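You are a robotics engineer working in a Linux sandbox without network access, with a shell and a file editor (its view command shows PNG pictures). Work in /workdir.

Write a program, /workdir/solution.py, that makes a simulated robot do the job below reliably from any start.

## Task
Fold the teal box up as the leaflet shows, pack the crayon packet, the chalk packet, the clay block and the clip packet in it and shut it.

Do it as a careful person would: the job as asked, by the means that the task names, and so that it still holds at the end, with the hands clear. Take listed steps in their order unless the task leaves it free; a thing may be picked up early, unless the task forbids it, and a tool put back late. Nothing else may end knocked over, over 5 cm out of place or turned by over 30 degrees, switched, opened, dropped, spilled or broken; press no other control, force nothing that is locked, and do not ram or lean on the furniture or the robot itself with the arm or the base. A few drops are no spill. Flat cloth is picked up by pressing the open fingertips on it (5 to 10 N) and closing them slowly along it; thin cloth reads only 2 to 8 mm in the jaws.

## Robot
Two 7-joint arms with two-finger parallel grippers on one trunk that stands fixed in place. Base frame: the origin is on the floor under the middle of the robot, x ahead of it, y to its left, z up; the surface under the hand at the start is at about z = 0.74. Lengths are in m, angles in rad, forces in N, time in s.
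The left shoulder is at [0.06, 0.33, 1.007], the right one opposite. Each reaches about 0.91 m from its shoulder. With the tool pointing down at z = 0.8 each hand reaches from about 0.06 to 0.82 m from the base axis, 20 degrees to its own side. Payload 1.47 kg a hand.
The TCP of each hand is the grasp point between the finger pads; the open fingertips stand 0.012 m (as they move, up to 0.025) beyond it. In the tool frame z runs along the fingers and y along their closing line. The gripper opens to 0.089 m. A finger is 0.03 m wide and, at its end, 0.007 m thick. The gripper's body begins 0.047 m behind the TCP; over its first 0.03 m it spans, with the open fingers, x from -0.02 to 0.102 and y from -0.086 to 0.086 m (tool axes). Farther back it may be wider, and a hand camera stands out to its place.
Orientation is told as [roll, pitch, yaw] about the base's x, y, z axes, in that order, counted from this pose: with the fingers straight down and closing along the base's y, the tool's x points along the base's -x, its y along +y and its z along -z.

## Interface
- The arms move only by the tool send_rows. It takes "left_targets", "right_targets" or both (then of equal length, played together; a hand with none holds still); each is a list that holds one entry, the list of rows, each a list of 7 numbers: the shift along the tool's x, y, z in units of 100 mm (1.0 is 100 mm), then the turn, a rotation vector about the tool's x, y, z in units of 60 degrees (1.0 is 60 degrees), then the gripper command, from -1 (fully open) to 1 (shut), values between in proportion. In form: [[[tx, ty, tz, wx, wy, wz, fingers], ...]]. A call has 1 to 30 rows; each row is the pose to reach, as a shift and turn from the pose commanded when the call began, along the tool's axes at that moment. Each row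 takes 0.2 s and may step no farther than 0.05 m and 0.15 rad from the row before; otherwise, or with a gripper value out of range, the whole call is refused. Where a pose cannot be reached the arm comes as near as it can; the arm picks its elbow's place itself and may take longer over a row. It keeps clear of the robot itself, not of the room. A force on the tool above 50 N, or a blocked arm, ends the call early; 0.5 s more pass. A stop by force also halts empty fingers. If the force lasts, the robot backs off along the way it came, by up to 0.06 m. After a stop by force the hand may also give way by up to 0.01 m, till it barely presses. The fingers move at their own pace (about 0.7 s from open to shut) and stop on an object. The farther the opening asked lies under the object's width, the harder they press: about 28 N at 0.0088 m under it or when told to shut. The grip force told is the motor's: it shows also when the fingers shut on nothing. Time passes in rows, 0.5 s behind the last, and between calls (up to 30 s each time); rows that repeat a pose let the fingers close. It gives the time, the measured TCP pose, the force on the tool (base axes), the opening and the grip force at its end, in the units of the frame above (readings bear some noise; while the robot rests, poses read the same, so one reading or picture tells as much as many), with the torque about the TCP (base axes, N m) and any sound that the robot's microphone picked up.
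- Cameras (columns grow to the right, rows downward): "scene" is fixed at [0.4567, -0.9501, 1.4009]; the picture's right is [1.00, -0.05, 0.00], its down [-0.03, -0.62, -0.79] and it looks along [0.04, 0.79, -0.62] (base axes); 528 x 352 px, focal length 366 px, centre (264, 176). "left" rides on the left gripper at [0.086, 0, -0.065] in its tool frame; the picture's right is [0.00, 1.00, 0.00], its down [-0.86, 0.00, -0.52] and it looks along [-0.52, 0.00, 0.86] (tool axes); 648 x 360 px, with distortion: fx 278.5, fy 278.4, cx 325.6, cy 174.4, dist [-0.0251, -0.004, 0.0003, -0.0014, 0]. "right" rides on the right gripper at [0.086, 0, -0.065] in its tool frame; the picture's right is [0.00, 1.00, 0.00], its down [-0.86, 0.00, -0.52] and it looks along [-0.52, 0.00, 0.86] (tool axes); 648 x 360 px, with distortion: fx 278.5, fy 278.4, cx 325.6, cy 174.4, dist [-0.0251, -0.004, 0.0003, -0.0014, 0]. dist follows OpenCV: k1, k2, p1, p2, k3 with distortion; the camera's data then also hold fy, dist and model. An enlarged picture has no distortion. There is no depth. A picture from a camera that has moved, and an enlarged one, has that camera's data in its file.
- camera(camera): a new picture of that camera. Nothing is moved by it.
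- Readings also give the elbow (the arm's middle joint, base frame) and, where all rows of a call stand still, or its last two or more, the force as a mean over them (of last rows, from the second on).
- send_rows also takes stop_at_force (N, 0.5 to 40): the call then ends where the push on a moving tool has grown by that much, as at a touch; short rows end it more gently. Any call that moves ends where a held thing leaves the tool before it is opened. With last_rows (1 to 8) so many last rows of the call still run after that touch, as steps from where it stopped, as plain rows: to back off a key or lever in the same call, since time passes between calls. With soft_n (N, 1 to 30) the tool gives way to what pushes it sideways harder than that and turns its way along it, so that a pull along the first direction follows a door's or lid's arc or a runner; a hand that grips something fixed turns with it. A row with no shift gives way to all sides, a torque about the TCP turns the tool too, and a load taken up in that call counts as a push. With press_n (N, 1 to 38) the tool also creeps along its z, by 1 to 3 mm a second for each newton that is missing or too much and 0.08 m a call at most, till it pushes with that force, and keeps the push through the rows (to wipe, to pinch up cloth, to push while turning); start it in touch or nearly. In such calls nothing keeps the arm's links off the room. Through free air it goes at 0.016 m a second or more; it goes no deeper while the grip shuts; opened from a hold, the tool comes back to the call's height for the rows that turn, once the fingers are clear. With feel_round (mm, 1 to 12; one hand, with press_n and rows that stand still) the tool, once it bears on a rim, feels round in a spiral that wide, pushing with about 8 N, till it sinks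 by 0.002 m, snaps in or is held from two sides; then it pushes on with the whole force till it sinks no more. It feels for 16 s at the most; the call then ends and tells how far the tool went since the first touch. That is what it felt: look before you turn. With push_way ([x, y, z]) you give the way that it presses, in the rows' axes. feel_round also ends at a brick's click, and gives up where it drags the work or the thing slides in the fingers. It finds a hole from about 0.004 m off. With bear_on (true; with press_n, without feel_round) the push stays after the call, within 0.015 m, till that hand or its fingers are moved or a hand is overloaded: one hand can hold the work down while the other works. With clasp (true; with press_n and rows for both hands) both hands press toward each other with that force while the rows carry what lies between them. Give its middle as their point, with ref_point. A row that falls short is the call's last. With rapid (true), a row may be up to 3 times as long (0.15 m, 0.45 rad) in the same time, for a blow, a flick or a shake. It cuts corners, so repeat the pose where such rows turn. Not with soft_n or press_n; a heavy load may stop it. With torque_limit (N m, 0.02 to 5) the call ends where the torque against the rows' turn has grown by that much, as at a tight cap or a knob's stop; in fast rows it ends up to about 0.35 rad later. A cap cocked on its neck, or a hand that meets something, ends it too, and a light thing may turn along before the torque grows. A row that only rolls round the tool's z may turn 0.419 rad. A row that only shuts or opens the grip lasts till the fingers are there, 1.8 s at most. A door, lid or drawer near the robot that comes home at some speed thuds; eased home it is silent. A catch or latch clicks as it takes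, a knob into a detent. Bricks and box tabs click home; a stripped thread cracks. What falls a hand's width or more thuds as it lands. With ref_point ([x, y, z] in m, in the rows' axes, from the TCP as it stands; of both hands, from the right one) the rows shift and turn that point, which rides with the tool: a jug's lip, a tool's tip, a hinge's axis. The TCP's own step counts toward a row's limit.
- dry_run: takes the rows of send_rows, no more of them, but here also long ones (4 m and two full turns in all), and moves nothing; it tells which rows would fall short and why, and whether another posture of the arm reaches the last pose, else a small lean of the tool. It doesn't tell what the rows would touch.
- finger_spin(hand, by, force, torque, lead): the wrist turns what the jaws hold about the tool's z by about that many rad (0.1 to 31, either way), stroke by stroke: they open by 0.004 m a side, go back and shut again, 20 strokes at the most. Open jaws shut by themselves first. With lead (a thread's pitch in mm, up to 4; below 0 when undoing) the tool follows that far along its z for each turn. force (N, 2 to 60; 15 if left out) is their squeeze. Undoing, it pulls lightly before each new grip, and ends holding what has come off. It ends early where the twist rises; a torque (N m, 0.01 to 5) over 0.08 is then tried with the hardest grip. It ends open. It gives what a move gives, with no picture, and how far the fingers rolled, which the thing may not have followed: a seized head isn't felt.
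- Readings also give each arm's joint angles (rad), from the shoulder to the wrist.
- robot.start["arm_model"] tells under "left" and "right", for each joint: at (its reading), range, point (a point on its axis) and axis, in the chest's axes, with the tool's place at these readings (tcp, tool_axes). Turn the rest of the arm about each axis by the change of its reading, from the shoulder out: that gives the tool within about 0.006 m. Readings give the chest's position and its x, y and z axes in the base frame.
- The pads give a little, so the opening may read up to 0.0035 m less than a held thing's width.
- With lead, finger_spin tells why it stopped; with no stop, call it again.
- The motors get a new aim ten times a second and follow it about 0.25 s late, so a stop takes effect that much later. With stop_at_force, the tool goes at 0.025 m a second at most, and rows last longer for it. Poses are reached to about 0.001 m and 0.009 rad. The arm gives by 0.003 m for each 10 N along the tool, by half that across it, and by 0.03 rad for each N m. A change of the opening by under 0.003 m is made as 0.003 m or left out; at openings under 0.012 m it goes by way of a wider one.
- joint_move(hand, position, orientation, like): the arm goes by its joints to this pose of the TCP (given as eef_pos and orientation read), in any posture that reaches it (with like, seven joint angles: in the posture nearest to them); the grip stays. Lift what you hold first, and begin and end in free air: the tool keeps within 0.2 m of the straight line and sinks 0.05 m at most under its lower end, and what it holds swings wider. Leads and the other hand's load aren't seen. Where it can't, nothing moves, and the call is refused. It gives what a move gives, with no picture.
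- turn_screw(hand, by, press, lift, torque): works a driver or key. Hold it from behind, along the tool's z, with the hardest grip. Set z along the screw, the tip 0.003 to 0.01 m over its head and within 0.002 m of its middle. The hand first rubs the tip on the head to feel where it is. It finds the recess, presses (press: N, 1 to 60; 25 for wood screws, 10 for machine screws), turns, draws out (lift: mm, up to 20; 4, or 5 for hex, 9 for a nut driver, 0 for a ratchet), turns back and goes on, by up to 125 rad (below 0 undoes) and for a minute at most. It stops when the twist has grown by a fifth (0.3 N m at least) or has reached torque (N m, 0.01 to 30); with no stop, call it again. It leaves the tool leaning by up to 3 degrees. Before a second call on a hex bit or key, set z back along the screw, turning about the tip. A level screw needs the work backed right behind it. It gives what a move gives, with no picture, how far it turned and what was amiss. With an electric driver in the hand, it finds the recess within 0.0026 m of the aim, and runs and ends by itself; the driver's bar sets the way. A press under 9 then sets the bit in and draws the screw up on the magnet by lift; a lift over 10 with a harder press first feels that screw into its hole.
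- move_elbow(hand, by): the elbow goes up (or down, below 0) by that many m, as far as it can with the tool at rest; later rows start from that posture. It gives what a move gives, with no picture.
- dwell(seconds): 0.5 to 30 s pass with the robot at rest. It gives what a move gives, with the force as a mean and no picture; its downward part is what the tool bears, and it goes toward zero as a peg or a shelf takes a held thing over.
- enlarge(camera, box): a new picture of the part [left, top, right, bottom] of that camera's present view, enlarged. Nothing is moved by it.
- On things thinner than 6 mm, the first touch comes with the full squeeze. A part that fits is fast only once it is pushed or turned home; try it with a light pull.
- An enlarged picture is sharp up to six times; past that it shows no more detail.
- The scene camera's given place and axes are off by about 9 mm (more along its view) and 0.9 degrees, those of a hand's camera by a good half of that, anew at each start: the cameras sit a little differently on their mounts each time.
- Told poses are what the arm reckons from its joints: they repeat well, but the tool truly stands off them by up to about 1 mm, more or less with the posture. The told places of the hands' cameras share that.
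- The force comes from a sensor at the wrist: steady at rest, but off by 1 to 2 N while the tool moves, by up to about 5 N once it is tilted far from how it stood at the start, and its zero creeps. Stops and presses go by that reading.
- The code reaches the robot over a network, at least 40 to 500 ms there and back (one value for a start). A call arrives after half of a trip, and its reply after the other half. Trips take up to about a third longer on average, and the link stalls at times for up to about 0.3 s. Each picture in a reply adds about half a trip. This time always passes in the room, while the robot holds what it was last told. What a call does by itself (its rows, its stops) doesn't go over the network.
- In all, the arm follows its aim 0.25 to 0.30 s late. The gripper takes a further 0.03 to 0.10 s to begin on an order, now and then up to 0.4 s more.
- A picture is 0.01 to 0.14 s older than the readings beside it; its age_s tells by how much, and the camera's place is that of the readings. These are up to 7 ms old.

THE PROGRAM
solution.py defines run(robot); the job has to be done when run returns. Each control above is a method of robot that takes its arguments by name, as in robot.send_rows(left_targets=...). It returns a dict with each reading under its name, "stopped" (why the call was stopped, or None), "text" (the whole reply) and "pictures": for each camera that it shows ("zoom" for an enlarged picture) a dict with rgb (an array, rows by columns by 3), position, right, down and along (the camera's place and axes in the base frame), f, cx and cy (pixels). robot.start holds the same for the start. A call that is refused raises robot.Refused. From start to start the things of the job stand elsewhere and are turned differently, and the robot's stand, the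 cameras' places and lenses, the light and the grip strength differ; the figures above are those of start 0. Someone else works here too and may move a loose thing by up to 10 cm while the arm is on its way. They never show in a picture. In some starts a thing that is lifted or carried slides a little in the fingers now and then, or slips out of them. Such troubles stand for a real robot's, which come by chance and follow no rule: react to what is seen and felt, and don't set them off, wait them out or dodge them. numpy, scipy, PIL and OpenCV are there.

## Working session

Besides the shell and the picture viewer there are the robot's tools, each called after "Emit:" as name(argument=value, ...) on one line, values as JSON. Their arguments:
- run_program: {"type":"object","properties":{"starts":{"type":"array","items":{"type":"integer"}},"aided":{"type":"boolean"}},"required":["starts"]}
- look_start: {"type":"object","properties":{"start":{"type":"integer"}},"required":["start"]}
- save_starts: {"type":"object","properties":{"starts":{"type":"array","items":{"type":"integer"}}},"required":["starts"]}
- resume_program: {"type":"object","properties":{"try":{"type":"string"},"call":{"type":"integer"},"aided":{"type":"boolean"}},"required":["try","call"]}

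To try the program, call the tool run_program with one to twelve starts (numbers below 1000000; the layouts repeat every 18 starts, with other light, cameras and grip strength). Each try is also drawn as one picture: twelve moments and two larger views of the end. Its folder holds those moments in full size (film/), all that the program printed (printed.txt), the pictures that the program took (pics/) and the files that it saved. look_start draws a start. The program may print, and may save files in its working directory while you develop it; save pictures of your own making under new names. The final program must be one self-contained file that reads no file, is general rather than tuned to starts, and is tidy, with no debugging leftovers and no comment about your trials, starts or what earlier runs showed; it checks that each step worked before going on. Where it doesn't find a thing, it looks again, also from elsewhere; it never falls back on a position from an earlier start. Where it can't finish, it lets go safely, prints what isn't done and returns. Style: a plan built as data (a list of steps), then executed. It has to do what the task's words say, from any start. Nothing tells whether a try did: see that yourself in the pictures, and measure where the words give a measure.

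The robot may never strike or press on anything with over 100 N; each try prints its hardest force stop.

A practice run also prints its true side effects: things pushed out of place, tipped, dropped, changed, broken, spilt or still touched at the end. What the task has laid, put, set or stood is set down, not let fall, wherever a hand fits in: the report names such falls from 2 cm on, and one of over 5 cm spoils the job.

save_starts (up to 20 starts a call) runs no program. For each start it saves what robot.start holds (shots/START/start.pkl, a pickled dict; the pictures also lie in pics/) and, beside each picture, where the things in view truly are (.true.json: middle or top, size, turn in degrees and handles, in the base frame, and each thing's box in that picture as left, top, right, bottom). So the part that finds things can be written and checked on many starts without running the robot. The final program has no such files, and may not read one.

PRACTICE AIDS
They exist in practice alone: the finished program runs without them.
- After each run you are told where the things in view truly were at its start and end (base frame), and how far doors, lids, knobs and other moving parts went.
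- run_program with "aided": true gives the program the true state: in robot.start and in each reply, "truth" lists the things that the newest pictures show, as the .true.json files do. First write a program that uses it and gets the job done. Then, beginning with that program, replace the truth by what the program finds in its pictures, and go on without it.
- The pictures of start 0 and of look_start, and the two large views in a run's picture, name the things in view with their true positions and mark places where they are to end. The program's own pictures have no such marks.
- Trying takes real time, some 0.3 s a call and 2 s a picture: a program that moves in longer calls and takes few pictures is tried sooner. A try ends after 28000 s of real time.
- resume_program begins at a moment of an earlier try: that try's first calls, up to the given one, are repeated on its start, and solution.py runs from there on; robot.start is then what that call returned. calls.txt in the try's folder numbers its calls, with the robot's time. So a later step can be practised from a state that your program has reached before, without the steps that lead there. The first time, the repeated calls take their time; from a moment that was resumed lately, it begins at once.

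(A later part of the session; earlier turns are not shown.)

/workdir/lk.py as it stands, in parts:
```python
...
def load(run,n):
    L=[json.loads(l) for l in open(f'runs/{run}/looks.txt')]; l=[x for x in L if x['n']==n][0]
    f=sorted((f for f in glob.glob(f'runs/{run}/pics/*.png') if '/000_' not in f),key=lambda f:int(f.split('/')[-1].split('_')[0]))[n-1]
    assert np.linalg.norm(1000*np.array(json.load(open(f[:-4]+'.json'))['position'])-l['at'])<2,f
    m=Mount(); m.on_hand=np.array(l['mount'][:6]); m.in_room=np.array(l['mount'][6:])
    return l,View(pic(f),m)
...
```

```bash
cd /workdir && sed -n 300,511p src/d_job.py
```

```text
        self.arms.travel(hand, self.at(axes, edge + 6 * outward + 12 * Z, finger), width)
        beside = self.at(axes, edge + 6 * outward - 3 * Z, finger)
        self.follow(hand, [(beside, width)], speed=25, rest=1, stop_at_force=30)
        on_table = shifted(beside, (self.arms.pose(hand)[2, 3] - beside[2, 3] - 0.3) * Z)
        start = shifted(on_table, self.way(-8 * outward))
        self.follow(hand, [(on_table, width), (start, width)], speed=25)
        path = [(shifted(start, self.way(inward * -outward + up * Z)), width) for inward, up in arc]
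        self.follow(hand, path, wait=7, press_n=force, push_way=list(start[:3, :3].T @ self.way(-outward)))
        overrun = (path[-1][0][:3, 3] - self.arms.pose(hand)[:3, 3]) @ self.way(outward)
        if overrun > 25:
            raise Failed("the edge slipped off the finger")
        self.arms.nudge(hand, self.way(away), speed=80, rest=1)
        self.arms.recount(hand)

    def crease(self, name):
        """Folds a side, a wing or the flap so far over that it springs back to where it belongs."""
        hand, panel, crease = "right", PANELS[name], CREASES[name]
        outward, length = panel.outward, panel.length
        across = 1 - np.abs(outward) - Z
        hinge = panel.hinge * np.abs(outward)
        axes = aim(crease.camera, crease.lean * outward)

        def touch(angle, extra=(0, 0, 0)):
            """The pad lifts the panel's edge first; past upright its tip pushes on the panel's back."""
            along = np.interp(angle, (45, 120), (crease.lift_at, crease.push_at))
            back = hinge + along * across + CARD / 2 * (Z + raised(outward, angle - 90))
            edge = back + length * raised(outward, angle)
            if angle < 90 - crease.lean:
                point = edge + axes[:, 2] * min(14, edge[2] - 4)
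            else:
                point = edge - 14 * raised(outward, angle)
            return self.at(axes, point + extra, pad(axes, outward, 30)), 30

        def sweep(first, last):
            return [touch(angle) for angle in np.linspace(first, last, int(abs(last - first) / 12) + 2)]

        def bypass():
            """Goes round the holding hand."""
            if across[1]:
                point = hinge + (length + 5) * outward + 130 * Z + min(-130, self.held.spot[1] - 120) * V
                self.arms.travel(hand, self.at(aim(crease.camera), point), 44)

        self.begin([name], [[angle] for angle in sorted(range(0, 101, 10), key=lambda a: abs(a - crease.rest))])
        if self.box.angles[name] < crease.rest:
            bypass()
            start = max(18, self.box.angles[name])
            if self.box.angles[name] < 18:
                angles = np.radians([1.5, 3.5, 6, 9, 13, 17, 22, 27, 32, 37, 42])
                arc = zip(length * (1 - np.cos(angles)), length * np.sin(angles))
                self.prise(hand, hinge + crease.prise_at * across + length * outward, outward, crease.camera,
                           arc, 14, 44, 28 * outward - 10 * Z)
                self.follow(hand, [touch(start, 9 * outward)], speed=80)
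            else:
                self.arms.travel(hand, touch(start, 12 * outward)[0], 30)
            for ear in (child for child in PANELS if PANELS[child].parent == name):
                self.box.angles[ear], self.doubt[ear] = -16, 15
            push, end = self.push.get(name, crease.push), crease.rest - 10
            self.follow(hand, sweep(start, push), speed=80, rest=1)
            self.arms.dwell(crease.dwell)
            self.follow(hand, sweep(push, end) + [touch(end, 45 * Z)], speed=100)
            bypass()
            self.stand_by(hand)
            self.look(hand, [crease.rest + 4])
            lack = crease.rest - self.box.angles[name]
            if lack > 0:
                if lack < 20:
                    self.push[name] = min(push + 1.2 * (lack + 1), crease.push + 12)
                raise Failed(f"the {name} stands at only {self.box.angles[name]:.0f} degrees")
        self.finish(doubt=2)

    def twist_ear(self, name):
        """Takes an ear by its upper edge and turns it about its hinge, well past square."""
        hand, ear = "right", PANELS[name]
        outward = PANELS[ear.parent].outward
        sense = np.cross(outward, ear.outward)[2]
        axes = aim(-sense * V, 2 * outward)

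        def grasp(angle, width, height=29):
            swing = turn(-axes[:, 2], sense * angle)
            return self.at(swing @ axes, ear.hinge - height * axes[:, 2] + 52 * swing @ ear.outward, tip(0)), width

        self.begin([name], [[angle] for angle in range(-40, 91, 10)])
        start = max(self.box.angles[name], -20)
        self.arms.travel(hand, grasp(start, 56, 66)[0], 56)
        self.follow(hand, [grasp(start, 56)], speed=80, stop_at_force=8)
        self.follow(hand, [grasp(start, 0)], rest=3)
        if not self.has_card(hand):
            raise Failed(f"the {name} was missed")
        self.follow(hand, [grasp(angle, 0) for angle in np.linspace(start, 150, 23)], rest=25)
        kept = self.has_card(hand)
        self.follow(hand, [grasp(angle, 0) for angle in np.linspace(150, 90, 9)[1:]])
        self.follow(hand, [grasp(90, 24)], rest=1)
        self.follow(hand, [grasp(90, 24, 72)], speed=100)
        self.stand_by(hand)
        self.look(hand, [85])
        if self.box.angles[name] < 60 or not kept:
            raise Failed(f"the {name} did not fold in")
        self.box.angles[name] = 87
        self.finish(doubt=0)

    def raise_front(self):
        """Curls the inner wall up, takes it between the fingers and pulls the front wall up by it."""
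        hand, hinge = "left", PANELS["front wall"].hinge

        def grasp(angle, lean, width=0, height=31):
            point = hinge + 53.1 * raised(V, angle) + (height - 2.5 * min(1, angle / 30)) * raised(V, 90 - lean)
            return self.at(aim(U, lean * V), point, tip(0)), width

        self.begin(FRONT, FRONT_STATES.values())
        if self.box.angles["front wall"] > 25:
            return
        if self.box.angles["wall top"] < 9:
            heights = np.array([1.5, 3, 5, *range(8, 53, 4)])
            self.prise(hand, 196.5 * V, V, U, zip(0.0085 * heights ** 2, heights), 15, 36, 42 * V - 25 * Z)
        axes = aim(U, 15 * V)
        curl = [(self.at(axes, (0, v, z), pad(axes, V, 36)), 36)
                for v, z in ((206, 22), (203, 3), (192, 3), (187, 7), (181, 19), (171, 30), (159, 38), (149, 41))]
        self.arms.travel(hand, *curl[0], height=25 if self.box.angles["wall top"] < 9 else 110)
        self.follow(hand, curl[1:], speed=60, rest=1)
        self.follow(hand, [grasp(0, 15, 24, 40), grasp(0, 15, 16), grasp(0, 15)], rest=3)
        if not self.has_card(hand):
            raise Failed("the inner wall was missed")
        self.follow(hand, [grasp(angle, 15 - angle / 6) for angle in np.linspace(0, 90, 13)], speed=80, rest=5)
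        self.arms.move(hand, [grasp(90 - 68 * part, -30 * part) for part in np.linspace(0, 1, 9)],
                       speed=80, rest=10, chances=0)
        self.follow(hand, [grasp(32, -20), grasp(38, -10), grasp(38, -10, 30)], speed=80, rest=3)
        self.follow(hand, [grasp(38, -10, 30, 76)], speed=100)
        self.stand_by(hand)
        self.look(hand, FRONT_STATES["raised"])
        if self.box.angles["front wall"] < 25:
            raise Failed("the front wall did not come up")

    def roll_front(self):
        """Pushes the front wall upright, rolls the inner wall down inside it and clicks its tabs home."""
        hand = "left"

        def stroke(*waypoints):
            return [(self.at(aim(U, lean * V), (0, v, z), pad(aim(U, lean * V), -V, width)), width)
                    for v, z, width, lean in waypoints]

        self.begin(FRONT, FRONT_STATES.values())
        if self.box.angles["front wall"] < 80:
            self.arms.clicks = 0
            self.arms.travel(hand, *stroke((185, 58, 50, 25))[0])
            self.follow(hand, stroke((150, 58, 50, 25), (110, 68, 50, 35), (80, 79, 52, 45)), speed=80)
            self.follow(hand, stroke((57, 79, 52, 47), (50, 69, 51, 34), (47, 57, 49, 22), (47, 46, 46, 14),
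                                     (49, 35, 43, 9), (53, 23, 39, 5), (57, 13, 35, 0), (60, 6, 32, 0)),
                        speed=40, rest=1)
            for pinch in ((65, 5, 25, 0), (72, 6, 18, 0), (82, 8, 0, 0), (85, 12, 0, 0), (87, 16, 0, 0),
                          (89, 20, 0, 0)):
                self.follow(hand, stroke(pinch), speed=50, rest=2)
                if self.arms.width(hand) < 13:
                    break
            self.follow(hand, stroke((68, 14, 30, 0)), speed=80, rest=1)
            self.follow(hand, stroke((68, 80, 30, 0)), speed=80)
            self.stand_by(hand)
            self.look(hand, FRONT_STATES["rolled"])
            if self.box.angles["front wall"] < 80:
                raise Failed("the inner wall sprang back")
        self.arms.travel(hand, self.at(aim(V), (0, 82, 64), tip(60)), 60, height=100)
        for height in (52, 46, 42):
            self.follow(hand, [(self.at(aim(V), (0, 82, height), tip(60)), 60)], speed=30, rest=2)
            if height < 50 and self.arms.clicks >= 2:
                break
        self.arms.nudge(hand, 40 * Z, speed=80)
        self.stand_by(hand)
        self.look(hand, FRONT_STATES["rolled"])
        if not self.arms.clicks or self.box.angles["front wall"] < 80:
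            raise Failed("the tabs did not click home")
        self.box.angles.update(zip(FRONT, FRONT_STATES["rolled"]))
        self.finish(doubt=0)

    @staticmethod
    def on_lid(angle, reach):
        """A point on the lid's outer face; the back wall takes up the first 90 degrees of `angle`."""
        return (PANELS["back wall"].hinge + 53.1 * raised(-V, min(angle, 90)) + reach * raised(-V, angle)
                + CARD / 2 * raised(-V, angle - 90))

    def raise_back(self):
        """Lifts lid and back wall by the flap, then pushes them upright to crease the back wall."""
        hand, pusher = "right", aim(-V, -25 * V)

        def grasp(angle, width=0, height=18):
            axes = aim(U, (angle - 20) * V)
            point = PANELS["back wall"].hinge + 215.5 * raised(-V, angle) - height * axes[:, 2]
            return self.at(axes, point, tip(0)), width

        def push(angle, extra=(0, 0, 0)):
            point = self.on_lid(angle, 162.5) + 28 * pusher[:, 2] if angle < 65 else self.on_lid(angle, 134.5)
            return self.at(pusher, point + extra, flank(pusher, V, 50)), 50

        self.begin(BACK, BACK_STATES.values())
        if not self.lid_is_up:
            self.arms.travel(hand, grasp(0, 46, 58)[0], 46)
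            self.follow(hand, [grasp(0, 46)], speed=80, stop_at_force=8)
            self.follow(hand, [grasp(0)], rest=3)
            if not self.has_card(hand):
                raise Failed("the flap was missed")
            self.follow(hand, [grasp(angle) for angle in np.linspace(0, 62, 11)], speed=120, rest=1)
            self.follow(hand, [grasp(angle) for angle in (50, 40, 30)] + [grasp(30, 50)], speed=100, rest=1)
            self.follow(hand, [grasp(30, 50, 65)], speed=100)
            self.box.angles.update(zip(BACK, BACK_STATES["lifted"]))
        start = self.box.angles["back wall"] + self.box.angles["lid"] - 2
        self.arms.travel(hand, push(start, -35 * V)[0], 50, height=220)
        self.follow(hand, [push(angle) for angle in np.linspace(start, 105, 13)], speed=120, rest=8)
        self.follow(hand, [push(angle) for angle in np.linspace(105, 40, 10)] + [push(40, -30 * V)], speed=150)
        self.release()
        self.stand_by(*HANDS)
        self.look("left", BACK_STATES["raised"])
        if self.box.angles["back wall"] < 25:
            raise Failed("the back wall did not stay up")
        self.finish(doubt=5)
```

```bash
cd /workdir && cat src/e_pack.py; cat dev.py
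```

```text
    # ------------------------------------------------------------ packing

    def is_packed(self, packet, seen):
        """Whether the packet lies at its place; after repeated tries, anywhere clear of the walls will do."""
        inside = self.in_box(rectangle(packet.size, packet_pose(seen)))[:, :2]
        at_slot = seen.miss < 2.5 and np.linalg.norm(inside.mean(axis=0) - packet.slot) < 6
        return (at_slot or self.placings[packet] > 2) and (np.abs(inside + (0, 2)) < (90, 69)).all()

    @staticmethod
    def above_packet(seen, height, width):
        """The pose with the fingertips, `width` apart, that high above what the packet lies on."""
        camera = heading(wrapped(seen.yaw + 17, 180) - 17)
        return frame(aim(camera), seen.foot + (height + tip(width)[2]) * Z), width

    def find_packet(self, packet):
        """Looks for a packet from high up, then from close by until it is seen to lie still."""
        hand = "left"
        vantages = [frame(aim(U, -31 * U), OVERVIEW[hand]), self.at(aim(U), (40, 20, 200)),
                    frame(aim(-V), (520, 150, 1020)), frame(aim(V), (520, 200, 1020))]
        for vantage in vantages:
            self.arms.travel(hand, vantage, OPEN, height=150)
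            seen = sight_packet(self.view(hand), packet)
            for _ in range(4):
                if seen is None:
                    break
                self.arms.settle(hand, *self.above_packet(seen, 90, OPEN))
                view, before = self.view(hand), seen
                seen = sight_packet(view, packet)
                if seen and seen.miss < 4 and np.linalg.norm(seen.foot - before.foot) < 25:
                    return seen, view
        raise Failed("the packet was not found")

    def hindrances(self, packet, view):
        """Points on the other packets in the view, and on both sides of the box's walls."""
        outlines = [rectangle(size, self.box.pose, 56) for size in ((190, 154), (210, 180))]
        for other in PACKETS.values():
            seen = other is not packet and sight_packet(view, other)
            if seen and seen.miss < 4:
                outlines.append(rectangle(other.size, packet_pose(seen), other.size[2]))
        return np.concatenate(outlines)

    def feel_down(self, seen, start, end, width):
        """Lowers the fingertips between two heights until they touch. Gives the height that they came to."""
        hand = "left"
        self.arms.travel(hand, *self.above_packet(seen, start + 50, width), height=0)
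        self.follow(hand, [self.above_packet(seen, start + 22, width)], speed=100)
        self.arms.move(hand, [self.above_packet(seen, end, width)], speed=60, stop_at_force=4)
        return carry(self.arms.pose(hand), tip(width))[2] - seen.foot[2]

    def slide_packet(self, packet, seen, shift):
        """Slides a packet along under the fingertips."""
        hand, (_, width, height) = "left", packet.size
        self.feel_down(seen, height, height - 10, width - 22)
        self.arms.nudge(hand, -2 * Z, speed=30)
        self.arms.nudge(hand, shift + 2 * unit(shift), speed=25, rest=1)
        self.arms.nudge(hand, 70 * Z, speed=120)

    def pick(self, packet, seen):
        """Takes a packet by its long sides, as deep between the fingers as it will go."""
        hand, (_, width, height) = "left", packet.size
        if self.feel_down(seen, height, -9, width + 8) > 4:
            self.finger_room[packet] += 3
            raise Failed("a finger landed on something")
        self.arms.nudge(hand, 3 * Z, speed=30)
        self.carried = (packet, seen)
        self.arms.grip(hand, width - 10)
        self.check_grip()

    def check_grip(self):
        packet, _ = self.carried
        if abs(self.arms.width("left") - packet.size[1] + 1) > 4:
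            self.carried, self.placings[packet] = None, 0
            raise Failed("the packet is not in the fingers")

    def set_down(self, bottom, leeway):
        """Lowers the packet until it stands, at most `leeway` above the pose `bottom`, and lets it go."""
        hand, width = "left", self.carried[0].size[1]
        self.arms.move(hand, [(bottom, width - 10)], speed=60, stop_at_force=4)
        self.check_grip()
        if self.arms.pose(hand)[2, 3] > bottom[2, 3] + leeway:
            raise Failed("the packet met something on its way down")
        self.arms.grip(hand, width + 7)
        self.carried = None
        self.follow(hand, [(shifted(bottom, 85 * Z), width + 7)], speed=120)

    def pack(self, name):
        """Takes a packet from where it lies and sets it down at its place in the box."""
        hand, packet = "left", PACKETS[name]
        width = packet.size[1]

        def over(spot, height, opening=width - 10):
            """The pose with the packet's underside `height` above the box's floor."""
            return self.at(aim(U), (*spot, CARD + 1 + height), tip(width)), opening

        seen, view = self.find_packet(packet)
        if self.placings[packet] and self.is_packed(packet, seen):
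            return
        for _ in range(3):
            shift = freeing_shift(packet, seen, self.hindrances(packet, view), self.finger_room[packet])
            if shift is None:
                break
            self.slide_packet(packet, seen, shift)
            seen, view = self.find_packet(packet)
        self.pick(packet, seen)
        hover, _ = over((0, 140), CARRY)
        self.arms.travel(hand, hover, width - 10, height=hover[2, 3] - TABLE)
        self.check_grip()
        self.look("right")
        self.check_home()
        held = sight_packet(self.view(hand), packet, [TABLE + CARD + CARRY - sag for sag in (0, 4, 8, 12)])
        off_middle = (held.foot - hover[:3, 3]) @ hover[:3, 0] if held and held.miss < 2.5 else 0
        spot = np.subtract(packet.slot, (off_middle, 0))
        self.follow(hand, [over(spot, CARRY)], speed=120)
        self.check_grip()
        self.set_down(over(spot, -3)[0], leeway=35)
        self.placings[packet] += 1
        self.follow(hand, [over((5, spot[1]), 110, OPEN)], speed=120)
        seen = sight_packet(self.view(hand), packet)
        if seen is None or not self.is_packed(packet, seen):
            raise Failed(f"the {name} does not lie at its place")

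    # ------------------------------------------------------------ shutting

    def over_lid(self, angle, reach=84, lean=None, width=OPEN, extra=(0, 0, 0)):
        """The front finger bears on the lid; as that comes down, the rear one stands behind the back wall."""
        axes = aim(U, -(lean or np.interp(angle, (120, 159, 167, 176, 181), (40, 28, 20, 12, 7))) * V)
        thickness = np.interp(angle, (120, 150), (FINGER_END, 0))
        return self.at(axes, self.on_lid(angle, reach) + extra, pad(axes, V, width, thickness)), width

    def bring_lid_over(self):
        """The back wall must stand before the lid tips, or the wings land on the ears.

        A fresh crease between the two sees to that; with a soft one the push has to begin beside it.
        """
        hand = "right"
        if self.box.angles["lid"] < 20:
            start = min(45, self.box.angles["back wall"] + self.box.angles["lid"]) - 8
            self.arms.travel(hand, *self.over_lid(start, 134, extra=-45 * V), height=260)
            self.follow(hand, [self.over_lid(angle, 134) for angle in np.linspace(start, 92, 8)], speed=100)
            path = [self.over_lid(angle, np.interp(angle, (92, 112), (134, 84))) for angle in np.linspace(92, 159, 11)]
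        else:
            self.arms.travel(hand, *self.over_lid(138, 14, 52, 28, -90 * V), height=260)
            path = [self.over_lid(*point) for point in ((138, 14, 52, 28), (146, 40, 44, 54), (153, 65, 35, 78), [159])]
        self.follow(hand, path, speed=60, rest=1, stop_at_force=15)

    def shut(self):
        """The right hand brings the lid over and down while the left one stays the box and tucks the flap in."""
        tucker = aim(V, 25 * V)

        def left(v, z):
            return self.at(tucker, (0, v, z), flank(tucker, -V, 60)), 60

        self.begin(BACK, LID_STATES.values())
        self.stand_by("left")
        self.look("left")
        if not self.is_shut():
            self.check_home()
            self.arms.travel("left", *left(112, 70))
            self.follow("left", [left(94, 24), left(89, 24)], speed=60, stop_at_force=8)
            self.bring_lid_over()
            self.follow("left", [left(112, 34), left(112, 98), left(100, 101)], speed=100)
            if self.arms.move("left", [left(82, 88), left(67, 82)], speed=40, rest=1, stop_at_force=15):
                self.arms.move_both({"left": [left(71, 70), left(74, 66)],
                                     "right": [self.over_lid(167), self.over_lid(172)]},
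                                    speed=20, rest=1, stop_at_force=15)
            self.arms.nudge("left", self.way(40 * V), speed=60)
            self.follow("right", [self.over_lid(172), self.over_lid(176)], speed=30, stop_at_force=15)
            self.arms.move("right", [self.over_lid(181), self.over_lid(183.5)], speed=30, rest=10, stop_at_force=15)
            self.arms.nudge("right", self.way(60 * Z - 8 * V), speed=80)
            self.stand_by(*HANDS)
            self.box.angles["flap"] = 86
            self.look("left", LID_STATES["shut"])
            if not self.is_shut():
                raise Failed("the lid did not stay down")

    def is_shut(self):
        return self.box.angles["back wall"] > 80 and self.box.angles["back wall"] + self.box.angles["lid"] > 175

    # ------------------------------------------------------------ after trouble

    def let_go(self):
        """Puts a carried packet back, and takes the hands off the card and up."""
        if self.carried:
            packet, seen = self.carried
            bottom, _ = self.above_packet(seen, -2, packet.size[1])
            self.arms.travel("left", shifted(bottom, CARRY * Z), packet.size[1] - 10, height=100)
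            self.set_down(bottom, leeway=np.inf)
        for hand in HANDS:
            if hand not in self.arms.pressing:
                self.arms.grip(hand, min(OPEN, max(24, self.arms.width(hand) + 6)))
                self.arms.nudge(hand, max(0, TABLE + 120 - self.arms.aimed[hand][2, 3]) * Z, speed=100)
        self.release()
        self.arms.nudge("left", 100 * V + max(0, TABLE + 120 - self.arms.aimed["left"][2, 3]) * Z, speed=100)

    def recover(self):
        """Finds the box again, and gives it room while it is still being folded."""
        for hand in filter(self.arms.is_wound_up, HANDS):
            self.arms.unwind(hand)
        if self.table:
            self.table = TableMap(self.find_box().values(), self.box)
        if self.room:
            self.make_room(self.room)


# ---------------------------------------------------------------- the plan

Step = namedtuple("Step", "goal action thing hold", defaults=(None, None))
HOLD_FOR_BACK_EARS = Hold("left", (20, 122), 30 * V, 60)
HOLD_FOR_FRONT = Hold("right", (0, -55), -25 * V, 30, -V)
PLAN = [
    Step("find the blank", Job.survey),
    Step("slide the blank clear", Job.make_room, ROOM_FOR_FRONT),
    Step("fold the right side up", Job.crease, "right side", Hold("left", (55, 50), 25 * V)),
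    Step("fold the left side up", Job.crease, "left side", Hold("left", (-45, 50), 25 * V)),
    Step("fold the left back ear in", Job.twist_ear, "left back ear", HOLD_FOR_BACK_EARS),
    Step("fold the right back ear in", Job.twist_ear, "right back ear", HOLD_FOR_BACK_EARS),
    Step("fold the left front ear in", Job.twist_ear, "left front ear", Hold("left", (-80, 190), 35 * V, 10)),
    Step("fold the right front ear in", Job.twist_ear, "right front ear", Hold("left", (85, 190), 35 * V, 10)),
    Step("fold the front wall up", Job.raise_front, None, HOLD_FOR_FRONT),
    Step("roll the inner wall down", Job.roll_front, None, HOLD_FOR_FRONT),
    Step("slide the lid clear", Job.make_room, ROOM_FOR_WING),
    Step("fold the left wing", Job.crease, "left wing", Hold("left", (-45, -185), 25 * V)),
    Step("slide the box within reach", Job.make_room, ROOM_FOR_LID),
    Step("fold the right wing", Job.crease, "right wing", Hold("left", (50, -175), 35 * V)),
    Step("fold the flap", Job.crease, "flap", Hold("left", (0, -180), 25 * V, 0, U)),
    Step("fold the back wall up", Job.raise_back, None, Hold("left", (0, 30), 22 * V, 40)),
    *(Step(f"pack the {name}", Job.pack, name) for name in PACKETS),
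    Step("shut the lid", Job.shut),
]
ATTEMPTS = 6


def perform(job, step):
    if step.hold:
        job.hold(step.hold)
    step.action(job, *([] if step.thing is None else [step.thing]))


def achieve(job, step):
    """Performs a step; after trouble it lets go, looks anew and tries again. Tells whether it worked."""
    for job.setbacks in range(ATTEMPTS):
        try:
            if job.setbacks:
                job.recover()
            perform(job, step)
            return True
        except (Failed, job.robot.Refused) as trouble:
            print(f"Could not {step.goal}: {trouble}")
        try:
            job.let_go()
        except (Failed, job.robot.Refused) as trouble:
            print(f"Could not let go: {trouble}")
    return False


def run(robot):
    job = Job(robot)
    for index, step in enumerate(PLAN):
        if not achieve(job, step):
            print("Not done:", ", ".join(rest.goal for rest in PLAN[index:]))
            return
    print("The box is folded, packed and shut.")


# ================================================================ development wrapper
import json as _json, sys as _sys, traceback as _tb
_FIRST, _LAST, _STATE = __FIRST__, __LAST__, __STATE__
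_log = open('log.txt', 'w', buffering=1) if __FILE__ else _sys.stdout
_T = {'t': 0, 'truth': {}, 'job': None, 'n': 0, 'p': 0}
_short = lambda n: ''.join(w[0] for w in n.replace('teal box ', '').replace('lid wing', 'wing').replace('lid flap', 'flap').split())
def _say(*a): print('%4.0f' % _T['t'], *a, file=_log)
def _r(a, k=1): return ' '.join('%.*f' % (k, x) for x in np.ravel(a))
def _wrap_robot(robot):
    class R:
        start, Refused = robot.start, robot.Refused
        def __getattr__(s, name):
            def call(**kw):
                r = getattr(robot, name)(**kw); _T['t'] = r.get('time_s', _T['t']); _T['n'] += 1; _T['p'] += name == 'camera'
                if 'truth' in r:
                    _T['truth'].update({t['name']: t for t in r['truth']})
                extra = [l for l in r['text'].split('\n') if 'heard' in l or 'stopped' in l or 'short' in l]
                if extra and 'held thing' in extra[0]: extra = ['held thing ' + extra[0][8:30]] + extra[1:]
                if extra: _say('    >>', ' | '.join(extra)[:150])
                return r
            return call
    return R()
def _angles():
    a = {_short(n): t['now'] for n, t in _T['truth'].items() if 'now' in t}; old = _T.get('shown', {})
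    ch = {k: v for k, v in a.items() if abs(v - old.get(k, 0)) >= 2}; _T['shown'] = {**old, **ch}
    return ' '.join('%s%.0f' % kv for kv in ch.items())
_mb = Arms.move_both
def _move_both(s, paths, **kw):
    ok = _mb(s, paths, **kw); job = _T['job']; f = _sys._getframe(1); names = []
    while f and len(names) < 3:
        if f.f_code.co_name not in ('move', 'follow', 'nudge', 'grip'): names.append('%s:%d' % (f.f_code.co_name, f.f_lineno))
        f = f.f_back
    for h in paths:
        off = np.linalg.norm(s.pose(h)[:3, 3] - s.aimed[h][:3, 3]); F = s.force(h)
        if job.box is not None and (not names[0].startswith('travel') or off > 3):
            _say('  ', names[0], h[0], _r(job.in_box(carry(s.pose(h), tip(s.width(h))))), 'w%.1f' % s.width(h), 'F', _r(job.box.pose[:3, :3].T @ F, 0), 'off%.0f' % off if off > 3 else '', '' if ok else 'STOP', _angles())
    for h in paths:
        if names[0].startswith('travel') or 'reach' in s.reply['text'] or _T.get('joints'):
            with open('joints.txt', 'a') as f: print('%4.0f' % _T['t'], _T.get('step'), names[1], h[0], _r(np.degrees(s.reply[h + '_joint angles']), 0), '| tcp', _r(s.pose(h)[:3, 3], 0), '| elb', _r(1000 * np.array(s.reply[h + '_elbow']), 0), '| cam %.0f' % unaim(s.pose(h)[:3, :3])[0], 'REACH' if 'out of reach' in s.reply['text'] else '', file=f)
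    return ok
Arms.move_both = _move_both
_fits = Job.fits
def _fits2(s, box, view, leeway=1):
    ok = _fits(s, box, view, leeway)
    if box is not None and (not ok or box is not _T.get('lastbox')):
        _T['lastbox'] = box
        b = _T['truth'].get('teal box'); tr = {_short(n): t['now'] for n, t in _T['truth'].items() if 'now' in t}
        e = _r([box.place[0] - 1000 * b['centre'][0], box.place[1] - 1000 * b['centre'][1], wrapped(box.place[2] - b['yaw'] - 180)]) if b else ''
        d = ' '.join('%s%.0f' % (_short(n), box.angles[n]) + ('/%.0f' % tr[_short(n)] if _short(n) in tr else '') for n in s.doubt
                     if abs(box.angles[n] - (s.box.angles[n] if s.box else 0)) > 1.5 or abs(box.angles[n] - tr.get(_short(n), box.angles[n])) > 4)
        _say(' LOOK' if ok else ' BADLOOK', '#%d' % _T['p'], _r(box.place), '|', e, '| e%.2f n%d m%.0f' % (box.error, box.count, mismatch(box, view)), d)
    return ok
Job.fits = _fits2
_sp = sight_packet
def sight_packet(view, packet, level=()):
    g = _sp(view, packet, level); n = [k for k in PACKETS if PACKETS[k] is packet][0]; t = _T['truth'].get(n)
    _say(' SIGHT #%d' % _T['p'], n[:5], None if g is None else _r(g.foot) + ' y%.0f m%.1f' % (g.yaw, g.miss), '|',
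         _r([*(g.foot - 1000 * np.array(t['centre']) + [0, 0, packet.size[2] / 2]), wrapped(g.yaw - t['yaw'] - 90, 180)]) if g and t else '')
    return g
_uw = Arms.unwind
def _unwind(s, hand):
    _say(' UNWIND', hand, _r(np.degrees(s.reply[hand + '_joint angles']), 0)); _uw(s, hand); _say(' UNWOUND', hand, _r(np.degrees(s.reply[hand + '_joint angles']), 0), _r(s.pose(hand)[:3, 3], 0))
Arms.unwind = _unwind
import base64 as _b64, zlib as _zl
_ROOMS = (ROOM_FOR_FRONT, ROOM_FOR_WING, ROOM_FOR_LID)
def _pack(t): return t and [_b64.b64encode(_zl.compress(np.packbits(t.things).tobytes())).decode(), float(t.edge)]
def _unpack(s):
    if not isinstance(s, list): return None
    a = np.unpackbits(np.frombuffer(_zl.decompress(_b64.b64decode(s[0])), np.uint8)).astype(bool).reshape(230, 360)
    t = TableMap.__new__(TableMap); t.things = a; t.edge = s[1]; t.to_things = 4 * (ndimage.distance_transform_edt(~a) - ndimage.distance_transform_edt(a)); return t
_view = Job.view
def _view2(s, hand):
    v = _view(s, hand); b = _T['truth'].get('teal box')
    if s.box is not None:
        with open('looks.txt', 'a') as f: print(_json.dumps(dict(n=_T['p'], t=_T['t'], hand=hand, at=v.told[:3, 3].round(1).tolist(), mount=np.r_[v.mount.on_hand, v.mount.in_room].round(3).tolist(), place=s.box.place.round(1).tolist(),
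            angles={k: round(float(x), 1) for k, x in s.box.angles.items()}, doubt=s.doubt, states=s.states, step=_T.get('step'),
            truth=b and [1000 * b['centre'][0], 1000 * b['centre'][1], wrapped(b['yaw'] + 180)],
            now={n[9:].replace('lid wing', 'wing').replace('lid flap', 'flap'): t['now'] for n, t in _T['truth'].items() if 'now' in t})), file=f)
    return v
Job.view = _view2
_perform = perform
def _state(job):
    return dict(mounts={h: np.r_[job.mounts[h].on_hand, job.mounts[h].in_room].round(3).tolist() for h in HANDS}, states=job.states, home=None if job.home is None else job.home.tolist(), clicks=job.arms.clicks, place=job.box.place.round(2).tolist(), angles={k: round(float(v), 1) for k, v in job.box.angles.items()},
                doubt=job.doubt, held=None if job.held is None else [i for i, s in enumerate(_ALL) if s.hold is job.held][0],
                room=None if job.room is None else [r is job.room for r in _ROOMS].index(True), table=_pack(job.table),
                pressing={h: [p.round(5).tolist() for p in v] for h, v in job.arms.pressing.items()},
                aimed={h: job.arms.aimed[h].round(6).tolist() for h in HANDS}, opening={h: float(job.arms.opening[h]) for h in HANDS})
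def perform(job, step):
    i = [k for k, s in enumerate(_ALL) if s is step][0]
    if _T['job'] is None and _STATE:
        S = _STATE; job.box = Box(S['place'], S['angles']); job.doubt = S['doubt']; job.states = S['states']; job.home = S['home'] and np.array(S['home']); job.arms.clicks = S['clicks']; job.held = None if S['held'] is None else _ALL[S['held']].hold
        job.room = None if S['room'] is None else _ROOMS[S['room']]; job.table = _unpack(S.get('table'))
        for h in HANDS: job.mounts[h].on_hand = np.array(S['mounts'][h][:6]); job.mounts[h].in_room = np.array(S['mounts'][h][6:])
        for h in HANDS:
            if np.linalg.norm(np.array(S['aimed'][h])[:3, 3] - job.arms.aimed[h][:3, 3]) < (35 if h in S['pressing'] else 4): job.arms.aimed[h] = np.array(S['aimed'][h]); job.arms.opening[h] = S['opening'][h]
        job.arms.pressing = {h: tuple(np.array(p) for p in v) for h, v in S['pressing'].items()}
    _T['job'] = job; _T['step'] = i
    _say('STEP', i, step.goal, '#%d' % _T['n'])
    if job.table is None and i >= 1:
        job.release(); job.table = 1; job.table = TableMap(job.find_box().values(), job.box)
    try:
        _perform(job, step)
    except Exception as e:
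        _say('FAILED', i, repr(e)); raise
    if __FILE__:
        with open('states.txt', 'a') as f: print(_json.dumps([i + 1, _T['t'], _state(job)]), file=f)
_ALL = list(PLAN); PLAN[:] = _ALL[_FIRST:_LAST]
_run = run
def run(robot):
    _T['t'] = robot.start.get('time_s', 0)
    _run(_wrap_robot(robot))
```

```bash
cd /workdir && ls runs | tail -12; cat lg.sh; for d in runs/073_*; do echo $d; cat $d/printed.txt | head -12; done; grep -n "STEP 8" runs/073_start61/log.txt
```

```text
069_start62
070_start62
071_start62
072_start62
073_start55
073_start56
073_start58
073_start60
073_start61
073_start63
073_start65
073_start80
#!/bin/bash
# lg.sh RUN [FROM TO]: short log, or the full log between two times
if [ -z "$2" ]; then grep -E "FAILED|UNWIND|BADLOOK|out of reach|50 N|short" runs/$1/log.txt | cut -c1-150; grep STEP runs/$1/log.txt | awk '{printf "%s@%s ", $3, $1}'; echo
else awk -v a=$2 -v b=$3 '$1>=a && $1<=b' runs/$1/log.txt | grep -vE "_go_on|held thing|release:" | cut -c1-150; fi
runs/073_start55
The box is folded, packed and shut.
runs/073_start56
Could not fold the right side up: the right side stands at only 15 degrees
Could not pack the clay block: a finger landed on something
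The box is folded, packed and shut.
runs/073_start58
The box is folded, packed and shut.
runs/073_start60
Could not fold the flap: the edge slipped off the finger
Could not pack the clip packet: the packet is not in the fingers
The box is folded, packed and shut.
runs/073_start61
Could not fold the front wall up: the left hand was stopped: out of reach
Could not fold the front wall up: the left hand did not get through
The box is folded, packed and shut.
runs/073_start63
The box is folded, packed and shut.
runs/073_start65
Could not fold the front wall up: the box does not look as expected
Could not pack the crayon packet: a finger landed on something
The box is folded, packed and shut.
runs/073_start80
The box is folded, packed and shut.
114: 310 STEP 8 fold the front wall up #145
180: 408 STEP 8 fold the front wall up #200
```

```bash
cd /workdir && ./lg.sh 073_start61 310 440; awk '$2==8' runs/073_start61/joints.txt | cut -c1-140; for s in 55 65; do awk '$2==8' runs/073_start$s/joints.txt | grep REACH| cut -c1-140; done
```

```text
 310  LOOK #26 482.7 -236.3 1.2 | -0.3 0.7 0.2 | e0.52 n175 m0 
 310 STEP 8 fold the front wall up #145
 319  UNWIND right 140 -8 -144 135 29 46 63
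 322    unwind:704 r 54.4 -134.1 315.7 w29.7 F 1 0 0   
 325  UNWOUND right 43 1 -50 98 1 82 -6 540 -379 1080
 328  LOOK #27 483.8 -236.8 1.3 | 0.8 -0.8 0.3 | e0.25 n204 m0 
 332    hold:930 r 0.1 -41.8 13.1 w29.7 F 1 1 0   
 333    hold:937 r 0.1 -41.9 9.2 w30.3 F -1 1 18 off9  
 335    hold:940 r 0.1 -41.9 9.0 w31.2 F -3 2 29 off13  
 335  LOOK #28 483.9 -236.8 1.3 | -0.1 -0.8 0.3 | e0.25 n191 m0 
 339    prise:1020 l 0.5 184.1 2.8 w36.0 F -2 1 7 off4  
 340    prise:1023 l 0.1 179.0 2.7 w36.9 F -1 5 2   
 345    prise:1025 l 2.4 147.4 55.5 w36.9 F 0 6 3   fw4 wt42 iw16
 347    prise:1029 l 0.2 185.7 30.1 w35.7 F -0 -0 0 off4  fw0 wt16 iw2
 352    raise_front:1136 l 0.1 134.1 45.2 w36.3 F -0 4 1   fw10 wt46 iw14
 354    raise_front:1137 l 0.0 145.1 31.9 w3.3 F 1 -3 1   fw8 wt48 iw18
 359    raise_front:1140 l -0.4 88.7 80.0 w3.3 F -2 3 -4 off3  fw84 wt9 iw-2
 363    raise_front:1141 l -0.0 122.9 50.5 w3.3 F 6 -3 2 off5  fw30 wt68 iw21
 364     >> left hand out of reach, approached as far as the arm can: row 2 (row 2: joint 4 at its end (1 is at the shoulder); short by 0.005 m and 0.
 365     >> left hand out of reach, approached as far as the arm can: row 1 (row 1: joint 4 at its end (1 is at the shoulder); short by 0.004 m and 0.
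 366     >> left hand out of reach, approached as far as the arm can: row 1 (row 1: joint 4 at its end (1 is at the shoulder); short by 0.004 m and 0.
 367     >> left hand out of reach, approached as far as the arm can: row 1 (row 1: joint 4 at its end (1 is at the shoulder); short by 0.004 m and 0.
 368     >> left hand out of reach, approached as far as the arm can: row 1 (row 1: joint 4 at its end (1 is at the shoulder); short by 0.005 m and 0.
 368     >> left hand out of reach, approached as far as the arm can: row 1 (row 1: joint 4 at its end (1 is at the shoulder); short by 0.005 m and 0.
 368    _play:643 l 1.4 117.8 58.3 w3.3 F -8 6 8  STOP fw40 wt62 iw11
 368    _play:643 l 1.4 117.8 58.3 w3.3 F -8 6 8  STOP 
 368    _play:643 l 1.4 117.8 58.3 w3.3 F -8 6 8  STOP 
 368    _play:643 l 1.4 117.8 58.3 w3.3 F -8 6 8  STOP 
 368    _play:643 l 1.4 117.8 58.3 w3.3 F -8 6 8  STOP 
 368    raise_front:1143 l 1.4 117.8 58.3 w3.3 F -8 6 8  STOP 
 368 FAILED 8 Failed('the left hand was stopped: out of reach')
 371    let_go:1420 l 1.8 117.0 61.3 w24.0 F 0 -0 1 off4  fw47 wt43
 372    let_go:1421 l 4.1 117.2 91.5 w24.0 F -0 -0 0 off6  fw42 wt36 iw8
 375    _play:643 r -0.7 -41.9 78.6 w29.7 F 1 1 -0   
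 376     >> left hand out of reach, approached as far as the arm can: row 1 (row 1: joint 4 at its end (1 is at the shoulder); short by 0.008 m and 0.
 377     >> left hand out of reach, approached as far as the arm can: row 1 (row 1: joint 4 at its end (1 is at the shoulder); short by 0.023 m and 0.
 377     >> left hand out of reach, approached as far as the arm can: row 1 (row 1: joint 4 at its end (1 is at the shoulder); short by 0.038 m and 0.
 378     >> left hand out of reach, approached as far as the arm can: row 1 (row 1: joint 4 at its end (1 is at the shoulder); short by 0.026 m and 0.
 379     >> left hand out of reach, approached as far as the arm can: row 1 (row 1: joint 4 at its end (1 is at the shoulder); short by 0.025 m and 0.
 380     >> left hand out of reach, approached as far as the arm can: row 1 (row 1: joint 4 at its end (1 is at the shoulder); short by 0.025 m and 0.
 380    _play:643 l 8.5 132.9 93.3 w24.0 F -0 -1 0  STOP 
 380    _play:643 l 8.5 132.9 93.3 w24.0 F -0 -1 0  STOP 
 380    _play:643 l 8.5 132.9 93.3 w24.0 F -0 -1 0  STOP 
 380    _play:643 l 8.5 132.9 93.3 w24.0 F -0 -1 0  STOP 
 380    _play:643 l 8.5 132.9 93.3 w24.0 F -0 -1 0  STOP 
 380    let_go:1423 l 8.5 132.9 93.3 w24.0 F -0 -1 0  STOP 
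 381     >> left hand out of reach, approached as far as the arm can: row 2 (row 2: the arm is stretched; short by 0.01 m and 0.0 rad)
 382     >> left hand out of reach, approached as far as the arm can: row 1 (row 1: the arm is stretched; short by 0.023 m and 0.0 rad)
 383     >> left hand out of reach, approached as far as the arm can: row 1 (row 1: the arm is stretched; short by 0.018 m and 0.0 rad)
 384     >> left hand out of reach, approached as far as the arm can: row 1 (row 1: the arm is stretched; short by 0.041 m and 0.0 rad)
 385     >> left hand out of reach, approached as far as the arm can: row 1 (row 1: the arm is stretched; short by 0.041 m and 0.0 rad)
 386     >> left hand out of reach, approached as far as the arm can: row 1 (row 1: the arm is stretched; short by 0.039 m and 0.0 rad)
 386    _play:643 l 3.9 138.5 196.4 w24.0 F -0 -0 0  STOP 
 386    _play:643 l 3.9 138.5 196.4 w24.0 F -0 -0 0  STOP 
 386    _play:643 l 3.9 138.5 196.4 w24.0 F -0 -0 0  STOP 
 386    _play:643 l 3.9 138.5 196.4 w24.0 F -0 -0 0  STOP 
 386    _play:643 l 3.9 138.5 196.4 w24.0 F -0 -0 0  STOP 
 388    let_go:1420 l 3.9 138.4 196.7 w30.0 F -0 -0 0   
 389    let_go:1421 l 3.9 138.4 196.7 w30.0 F -0 -0 0   
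 390    let_go:1420 r -0.2 -42.0 79.8 w35.7 F 1 1 0   
 391    let_go:1421 r -0.4 -42.4 98.4 w35.7 F 1 1 -0   
 393    let_go:1423 l 6.4 238.3 196.6 w30.0 F -0 -1 0   
 400  LOOK #30 485.9 -237.2 0.9 | -0.1 -0.2 -0.1 | e0.36 n245 m0 fw43/42 wt33/35 iw10/8
 408  LOOK #31 485.7 -236.3 0.9 | -0.3 0.7 -0.1 | e0.50 n144 m0 
 408 STEP 8 fold the front wall up #200
 411  LOOK #32 486.4 -238.9 0.9 | 0.4 -1.9 -0.1 | e0.53 n152 m0 fw40/42
 415    hold:930 r -0.4 -41.7 13.7 w30.3 F 1 1 0   
 417    hold:937 r 0.0 -41.5 9.0 w30.9 F -0 2 17 off8  
 419    hold:940 r 0.2 -41.4 8.8 w31.5 F -2 3 28 off14  
 419  LOOK #33 486.4 -239.0 0.9 | 0.4 -2.0 -0.1 | e0.56 n138 m0 
 419 STEP 9 roll the inner wall down #207
 424    roll_front:1162 l -0.0 98.4 61.8 w52.8 F -1 1 1   fw76 wt46
 430    _after_stop:655 r 1.4 -41.7 8.8 w32.1 F -2 3 32 off14  rfe90 fw90 wt97 iw55 lfe90
 431    _play:643 l 0.5 73.8 9.2 w32.1 F 2 -2 3 off4  
 431    roll_front:1163 l 0.5 73.8 9.2 w32.1 F 2 -2 3 off4  
 432    roll_front:1168 l -0.7 76.0 7.3 w27.3 F 0 -1 4   iw62
 434    roll_front:1168 l -0.7 77.9 7.5 w23.7 F 2 -4 1 off3  wt88 iw75
 435    roll_front:1168 l -0.7 79.8 7.6 w19.5 F 1 -2 1   wt80 iw88
 437    roll_front:1168 l -1.0 85.3 8.3 w9.3 F 2 -5 -4 off3  wt71 iw109
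 438    roll_front:1171 l 0.0 82.8 13.8 w30.3 F 0 -0 0   wt78 iw101
 440    roll_front:1172 l 0.0 82.7 80.1 w30.3 F 0 -0 0   
 317 8 settle:693 l -5 43 57 87 -24 54 52 | tcp 555 -100 939 | elb 283 306 1203 | cam 1 
 319 8 settle:693 r 140 -8 -144 135 29 46 63 | tcp 484 -289 837 | elb 142 -359 1292 | cam -89 
 328 8 settle:696 r 39 9 -45 133 41 52 54 | tcp 484 -289 838 | elb 147 -307 1291 | cam -89 
 338 8 prise:1018 l 0 41 45 108 -36 42 65 | tcp 480 -50 778 | elb 282 292 1202 | cam 1 
 349 8 raise_front:1135 l -8 39 49 115 -31 32 59 | tcp 479 -42 789 | elb 276 321 1212 | cam 1 
 368 8 move_both:596 l 54 88 17 -3 -31 114 51 | tcp 483 -129 821 | elb 220 82 967 | cam 1 REACH
 368 8 move_both:596 l 54 88 17 -3 -31 114 51 | tcp 483 -129 821 | elb 220 82 967 | cam 1 REACH
 368 8 move_both:596 l 54 88 17 -3 -31 114 51 | tcp 483 -129 821 | elb 220 82 967 | cam 1 REACH
 368 8 move_both:596 l 54 88 17 -3 -31 114 51 | tcp 483 -129 821 | elb 220 82 967 | cam 1 REACH
 368 8 move_both:596 l 54 88 17 -3 -31 114 51 | tcp 483 -129 821 | elb 220 82 967 | cam 1 REACH
 368 8 perform:1466 l 54 88 17 -3 -31 114 51 | tcp 483 -129 821 | elb 220 82 967 | cam 1 REACH
 380 8 move_both:596 l 53 85 16 -3 -30 117 49 | tcp 490 -114 856 | elb 228 85 985 | cam 2 REACH
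 380 8 move_both:596 l 53 85 16 -3 -30 117 49 | tcp 490 -114 856 | elb 228 85 985 | cam 2 REACH
 380 8 move_both:596 l 53 85 16 -3 -30 117 49 | tcp 490 -114 856 | elb 228 85 985 | cam 2 REACH
 380 8 move_both:596 l 53 85 16 -3 -30 117 49 | tcp 490 -114 856 | elb 228 85 985 | cam 2 REACH
 380 8 move_both:596 l 53 85 16 -3 -30 117 49 | tcp 490 -114 856 | elb 228 85 985 | cam 2 REACH
 380 8 achieve:1480 l 53 85 16 -3 -30 117 49 | tcp 490 -114 856 | elb 228 85 985 | cam 2 REACH
 386 8 move_both:596 l 51 62 5 22 -18 115 50 | tcp 485 -108 959 | elb 236 108 1098 | cam 2 REACH
 386 8 move_both:596 l 51 62 5 22 -18 115 50 | tcp 485 -108 959 | elb 236 108 1098 | cam 2 REACH
 386 8 move_both:596 l 51 62 5 22 -18 115 50 | tcp 485 -108 959 | elb 236 108 1098 | cam 2 REACH
 386 8 move_both:596 l 51 62 5 22 -18 115 50 | tcp 485 -108 959 | elb 236 108 1098 | cam 2 REACH
 386 8 move_both:596 l 51 62 5 22 -18 115 50 | tcp 485 -108 959 | elb 236 108 1098 | cam 2 REACH
 386 8 overview:801 l 51 62 5 22 -18 115 50 | tcp 485 -108 959 | elb 236 108 1098 | cam 2 REACH
 395 8 overview:801 l 25 -32 -7 137 -18 46 28 | tcp 480 230 1089 | elb -36 382 1284 | cam 0 
 400 8 overview:801 r 43 -37 -19 138 -31 52 38 | tcp 461 -229 1090 | elb -29 -438 1270 | cam -0 
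 405 8 settle:693 r 28 -3 -38 129 -2 53 81 | tcp 489 -407 910 | elb 98 -346 1302 | cam -89 
 408 8 settle:693 l 34 29 3 86 18 54 28 | tcp 559 -101 941 | elb 216 222 1236 | cam 1 
 410 8 settle:693 l 34 29 3 86 18 54 28 | tcp 559 -100 941 | elb 215 223 1237 | cam 1 
 411 8 settle:693 r 28 8 -33 133 39 50 56 | tcp 486 -289 839 | elb 146 -316 1292 | cam -89 
 387 8 perform:1466 l 47 75 29 23 -39 107 64 | tcp 484 -134 820 | elb 243 97 1038 | cam 7 REACH
 373 8 perform:1466 l 52 75 27 22 -36 102 55 | tcp 459 -191 831 | elb 222 83 1040 | cam -6 REACH
```

```bash
cd /workdir && ls shots | head -3; cat > t15.py <<'E'
import pickle,numpy as np,glob
s=pickle.load(open(sorted(glob.glob('shots/*/start.pkl'))[0],'rb'))
m=s['arm_model']['left']
print(m.keys() if isinstance(m,dict) else type(m))
for k,v in m.items():
    if isinstance(v,list) and isinstance(v[0],dict):
        for j in v: print(j)
    else: print(k,v)
E
python3 t15.py; for d in runs/073_* runs/069_*; do echo $d $(awk '$2=="STEP" && $3==8 {print prev; exit} /LOOK/ {prev=$4" "$5" "$6}' $d/log.txt) $(grep -E "raise_front:114[0-2]" $d/log.txt | sed -n 2p | cut -c25-100) ; done
```

```text
0
1
10
dict_keys(['at', 'range', 'point', 'axis', 'slides', 'tcp', 'tool_axes'])
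at [1.68878, -0.41382, -1.27426, 2.09143, -0.42377, 1.20899, -2.54312]
range [[-3.05433, 3.05433], [-2.02458, 2.05949], [-3.05433, 3.05433], [-0.05236, 3.15905], [-3.05433, 3.05433], [-1.65806, 3.10669], [-3.05433, 3.05433]]
point [[0.06, 0.33, 0.0], [0.06, 0.33, 0.0], [0.0739, 0.447, 0.2683], [0.1221, 0.4271, 0.2744], [0.4254, 0.259, 0.2194], [0.4254, 0.259, 0.2194], [0.4883, 0.2162, 0.1225]]
axis [[0.0, 0.0, -1.0], [0.993, -0.1177, 0.0], [-0.0473, -0.3993, -0.9156], [0.3932, 0.8352, -0.3845], [-0.773, 0.5268, 0.3536], [0.5632, 0.8263, 0.0002], [-0.0005, 0.0001, 1.0]]
slides [False, False, False, False, False, False, False]
tcp [0.4883, 0.2162, -0.0273]
tool_axes [[-1.0, -0.0003, -0.0005], [-0.0003, 1.0, -0.0001], [0.0005, -0.0001, -1.0]]
runs/073_start55 493.5 -240.7 6.8 l 1.2 118.1 57.8 w3.2 F 2 -3 1 STOP fw41 wt47 iw26
runs/073_start56 485.3 -119.7 362.2 l -0.3 120.9 49.4 w3.2 F -2 1 4 fw30 wt74 iw16
runs/073_start58 487.8 -143.5 5.1 l 0.1 120.6 50.8 w3.2 F -2 3 5 off4 fw31 wt76 iw13
runs/073_start60 476.1 -113.6 355.8 l -0.2 119.1 51.9 w3.2 F -2 -1 3 off6 fw35 wt65 iw20
runs/073_start61 482.7 -236.3 1.2 l -0.0 122.9 50.5 w3.3 F 6 -3 2 off5 fw30 wt68 iw21
runs/073_start63 479.2 -104.8 1.3 l 0.3 120.0 50.7 w2.9 F -2 -2 3 off4 fw28 wt67 iw24
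runs/073_start65 447.3 -292.0 -5.5 l 0.8 111.4 67.6 w3.2 F 1 -5 -5 STOP fw53 wt39 iw16
runs/073_start80 367.4 -174.5 8.2 l 0.7 119.6 51.0 w2.9 F 0 1 5 off5 fw34 wt69 iw17
runs/069_start47 448.0 -289.9 -4.4
runs/069_start49 484.4 -262.0 6.0
runs/069_start50 478.0 -114.9 360.1
runs/069_start51 438.6 -116.2 -1.6
runs/069_start52 486.4 -171.3 354.3
runs/069_start53 476.8 -204.7 2.9
runs/069_start54 450.3 -203.7 4.5
runs/069_start62 388.2 -149.9 2.9
```

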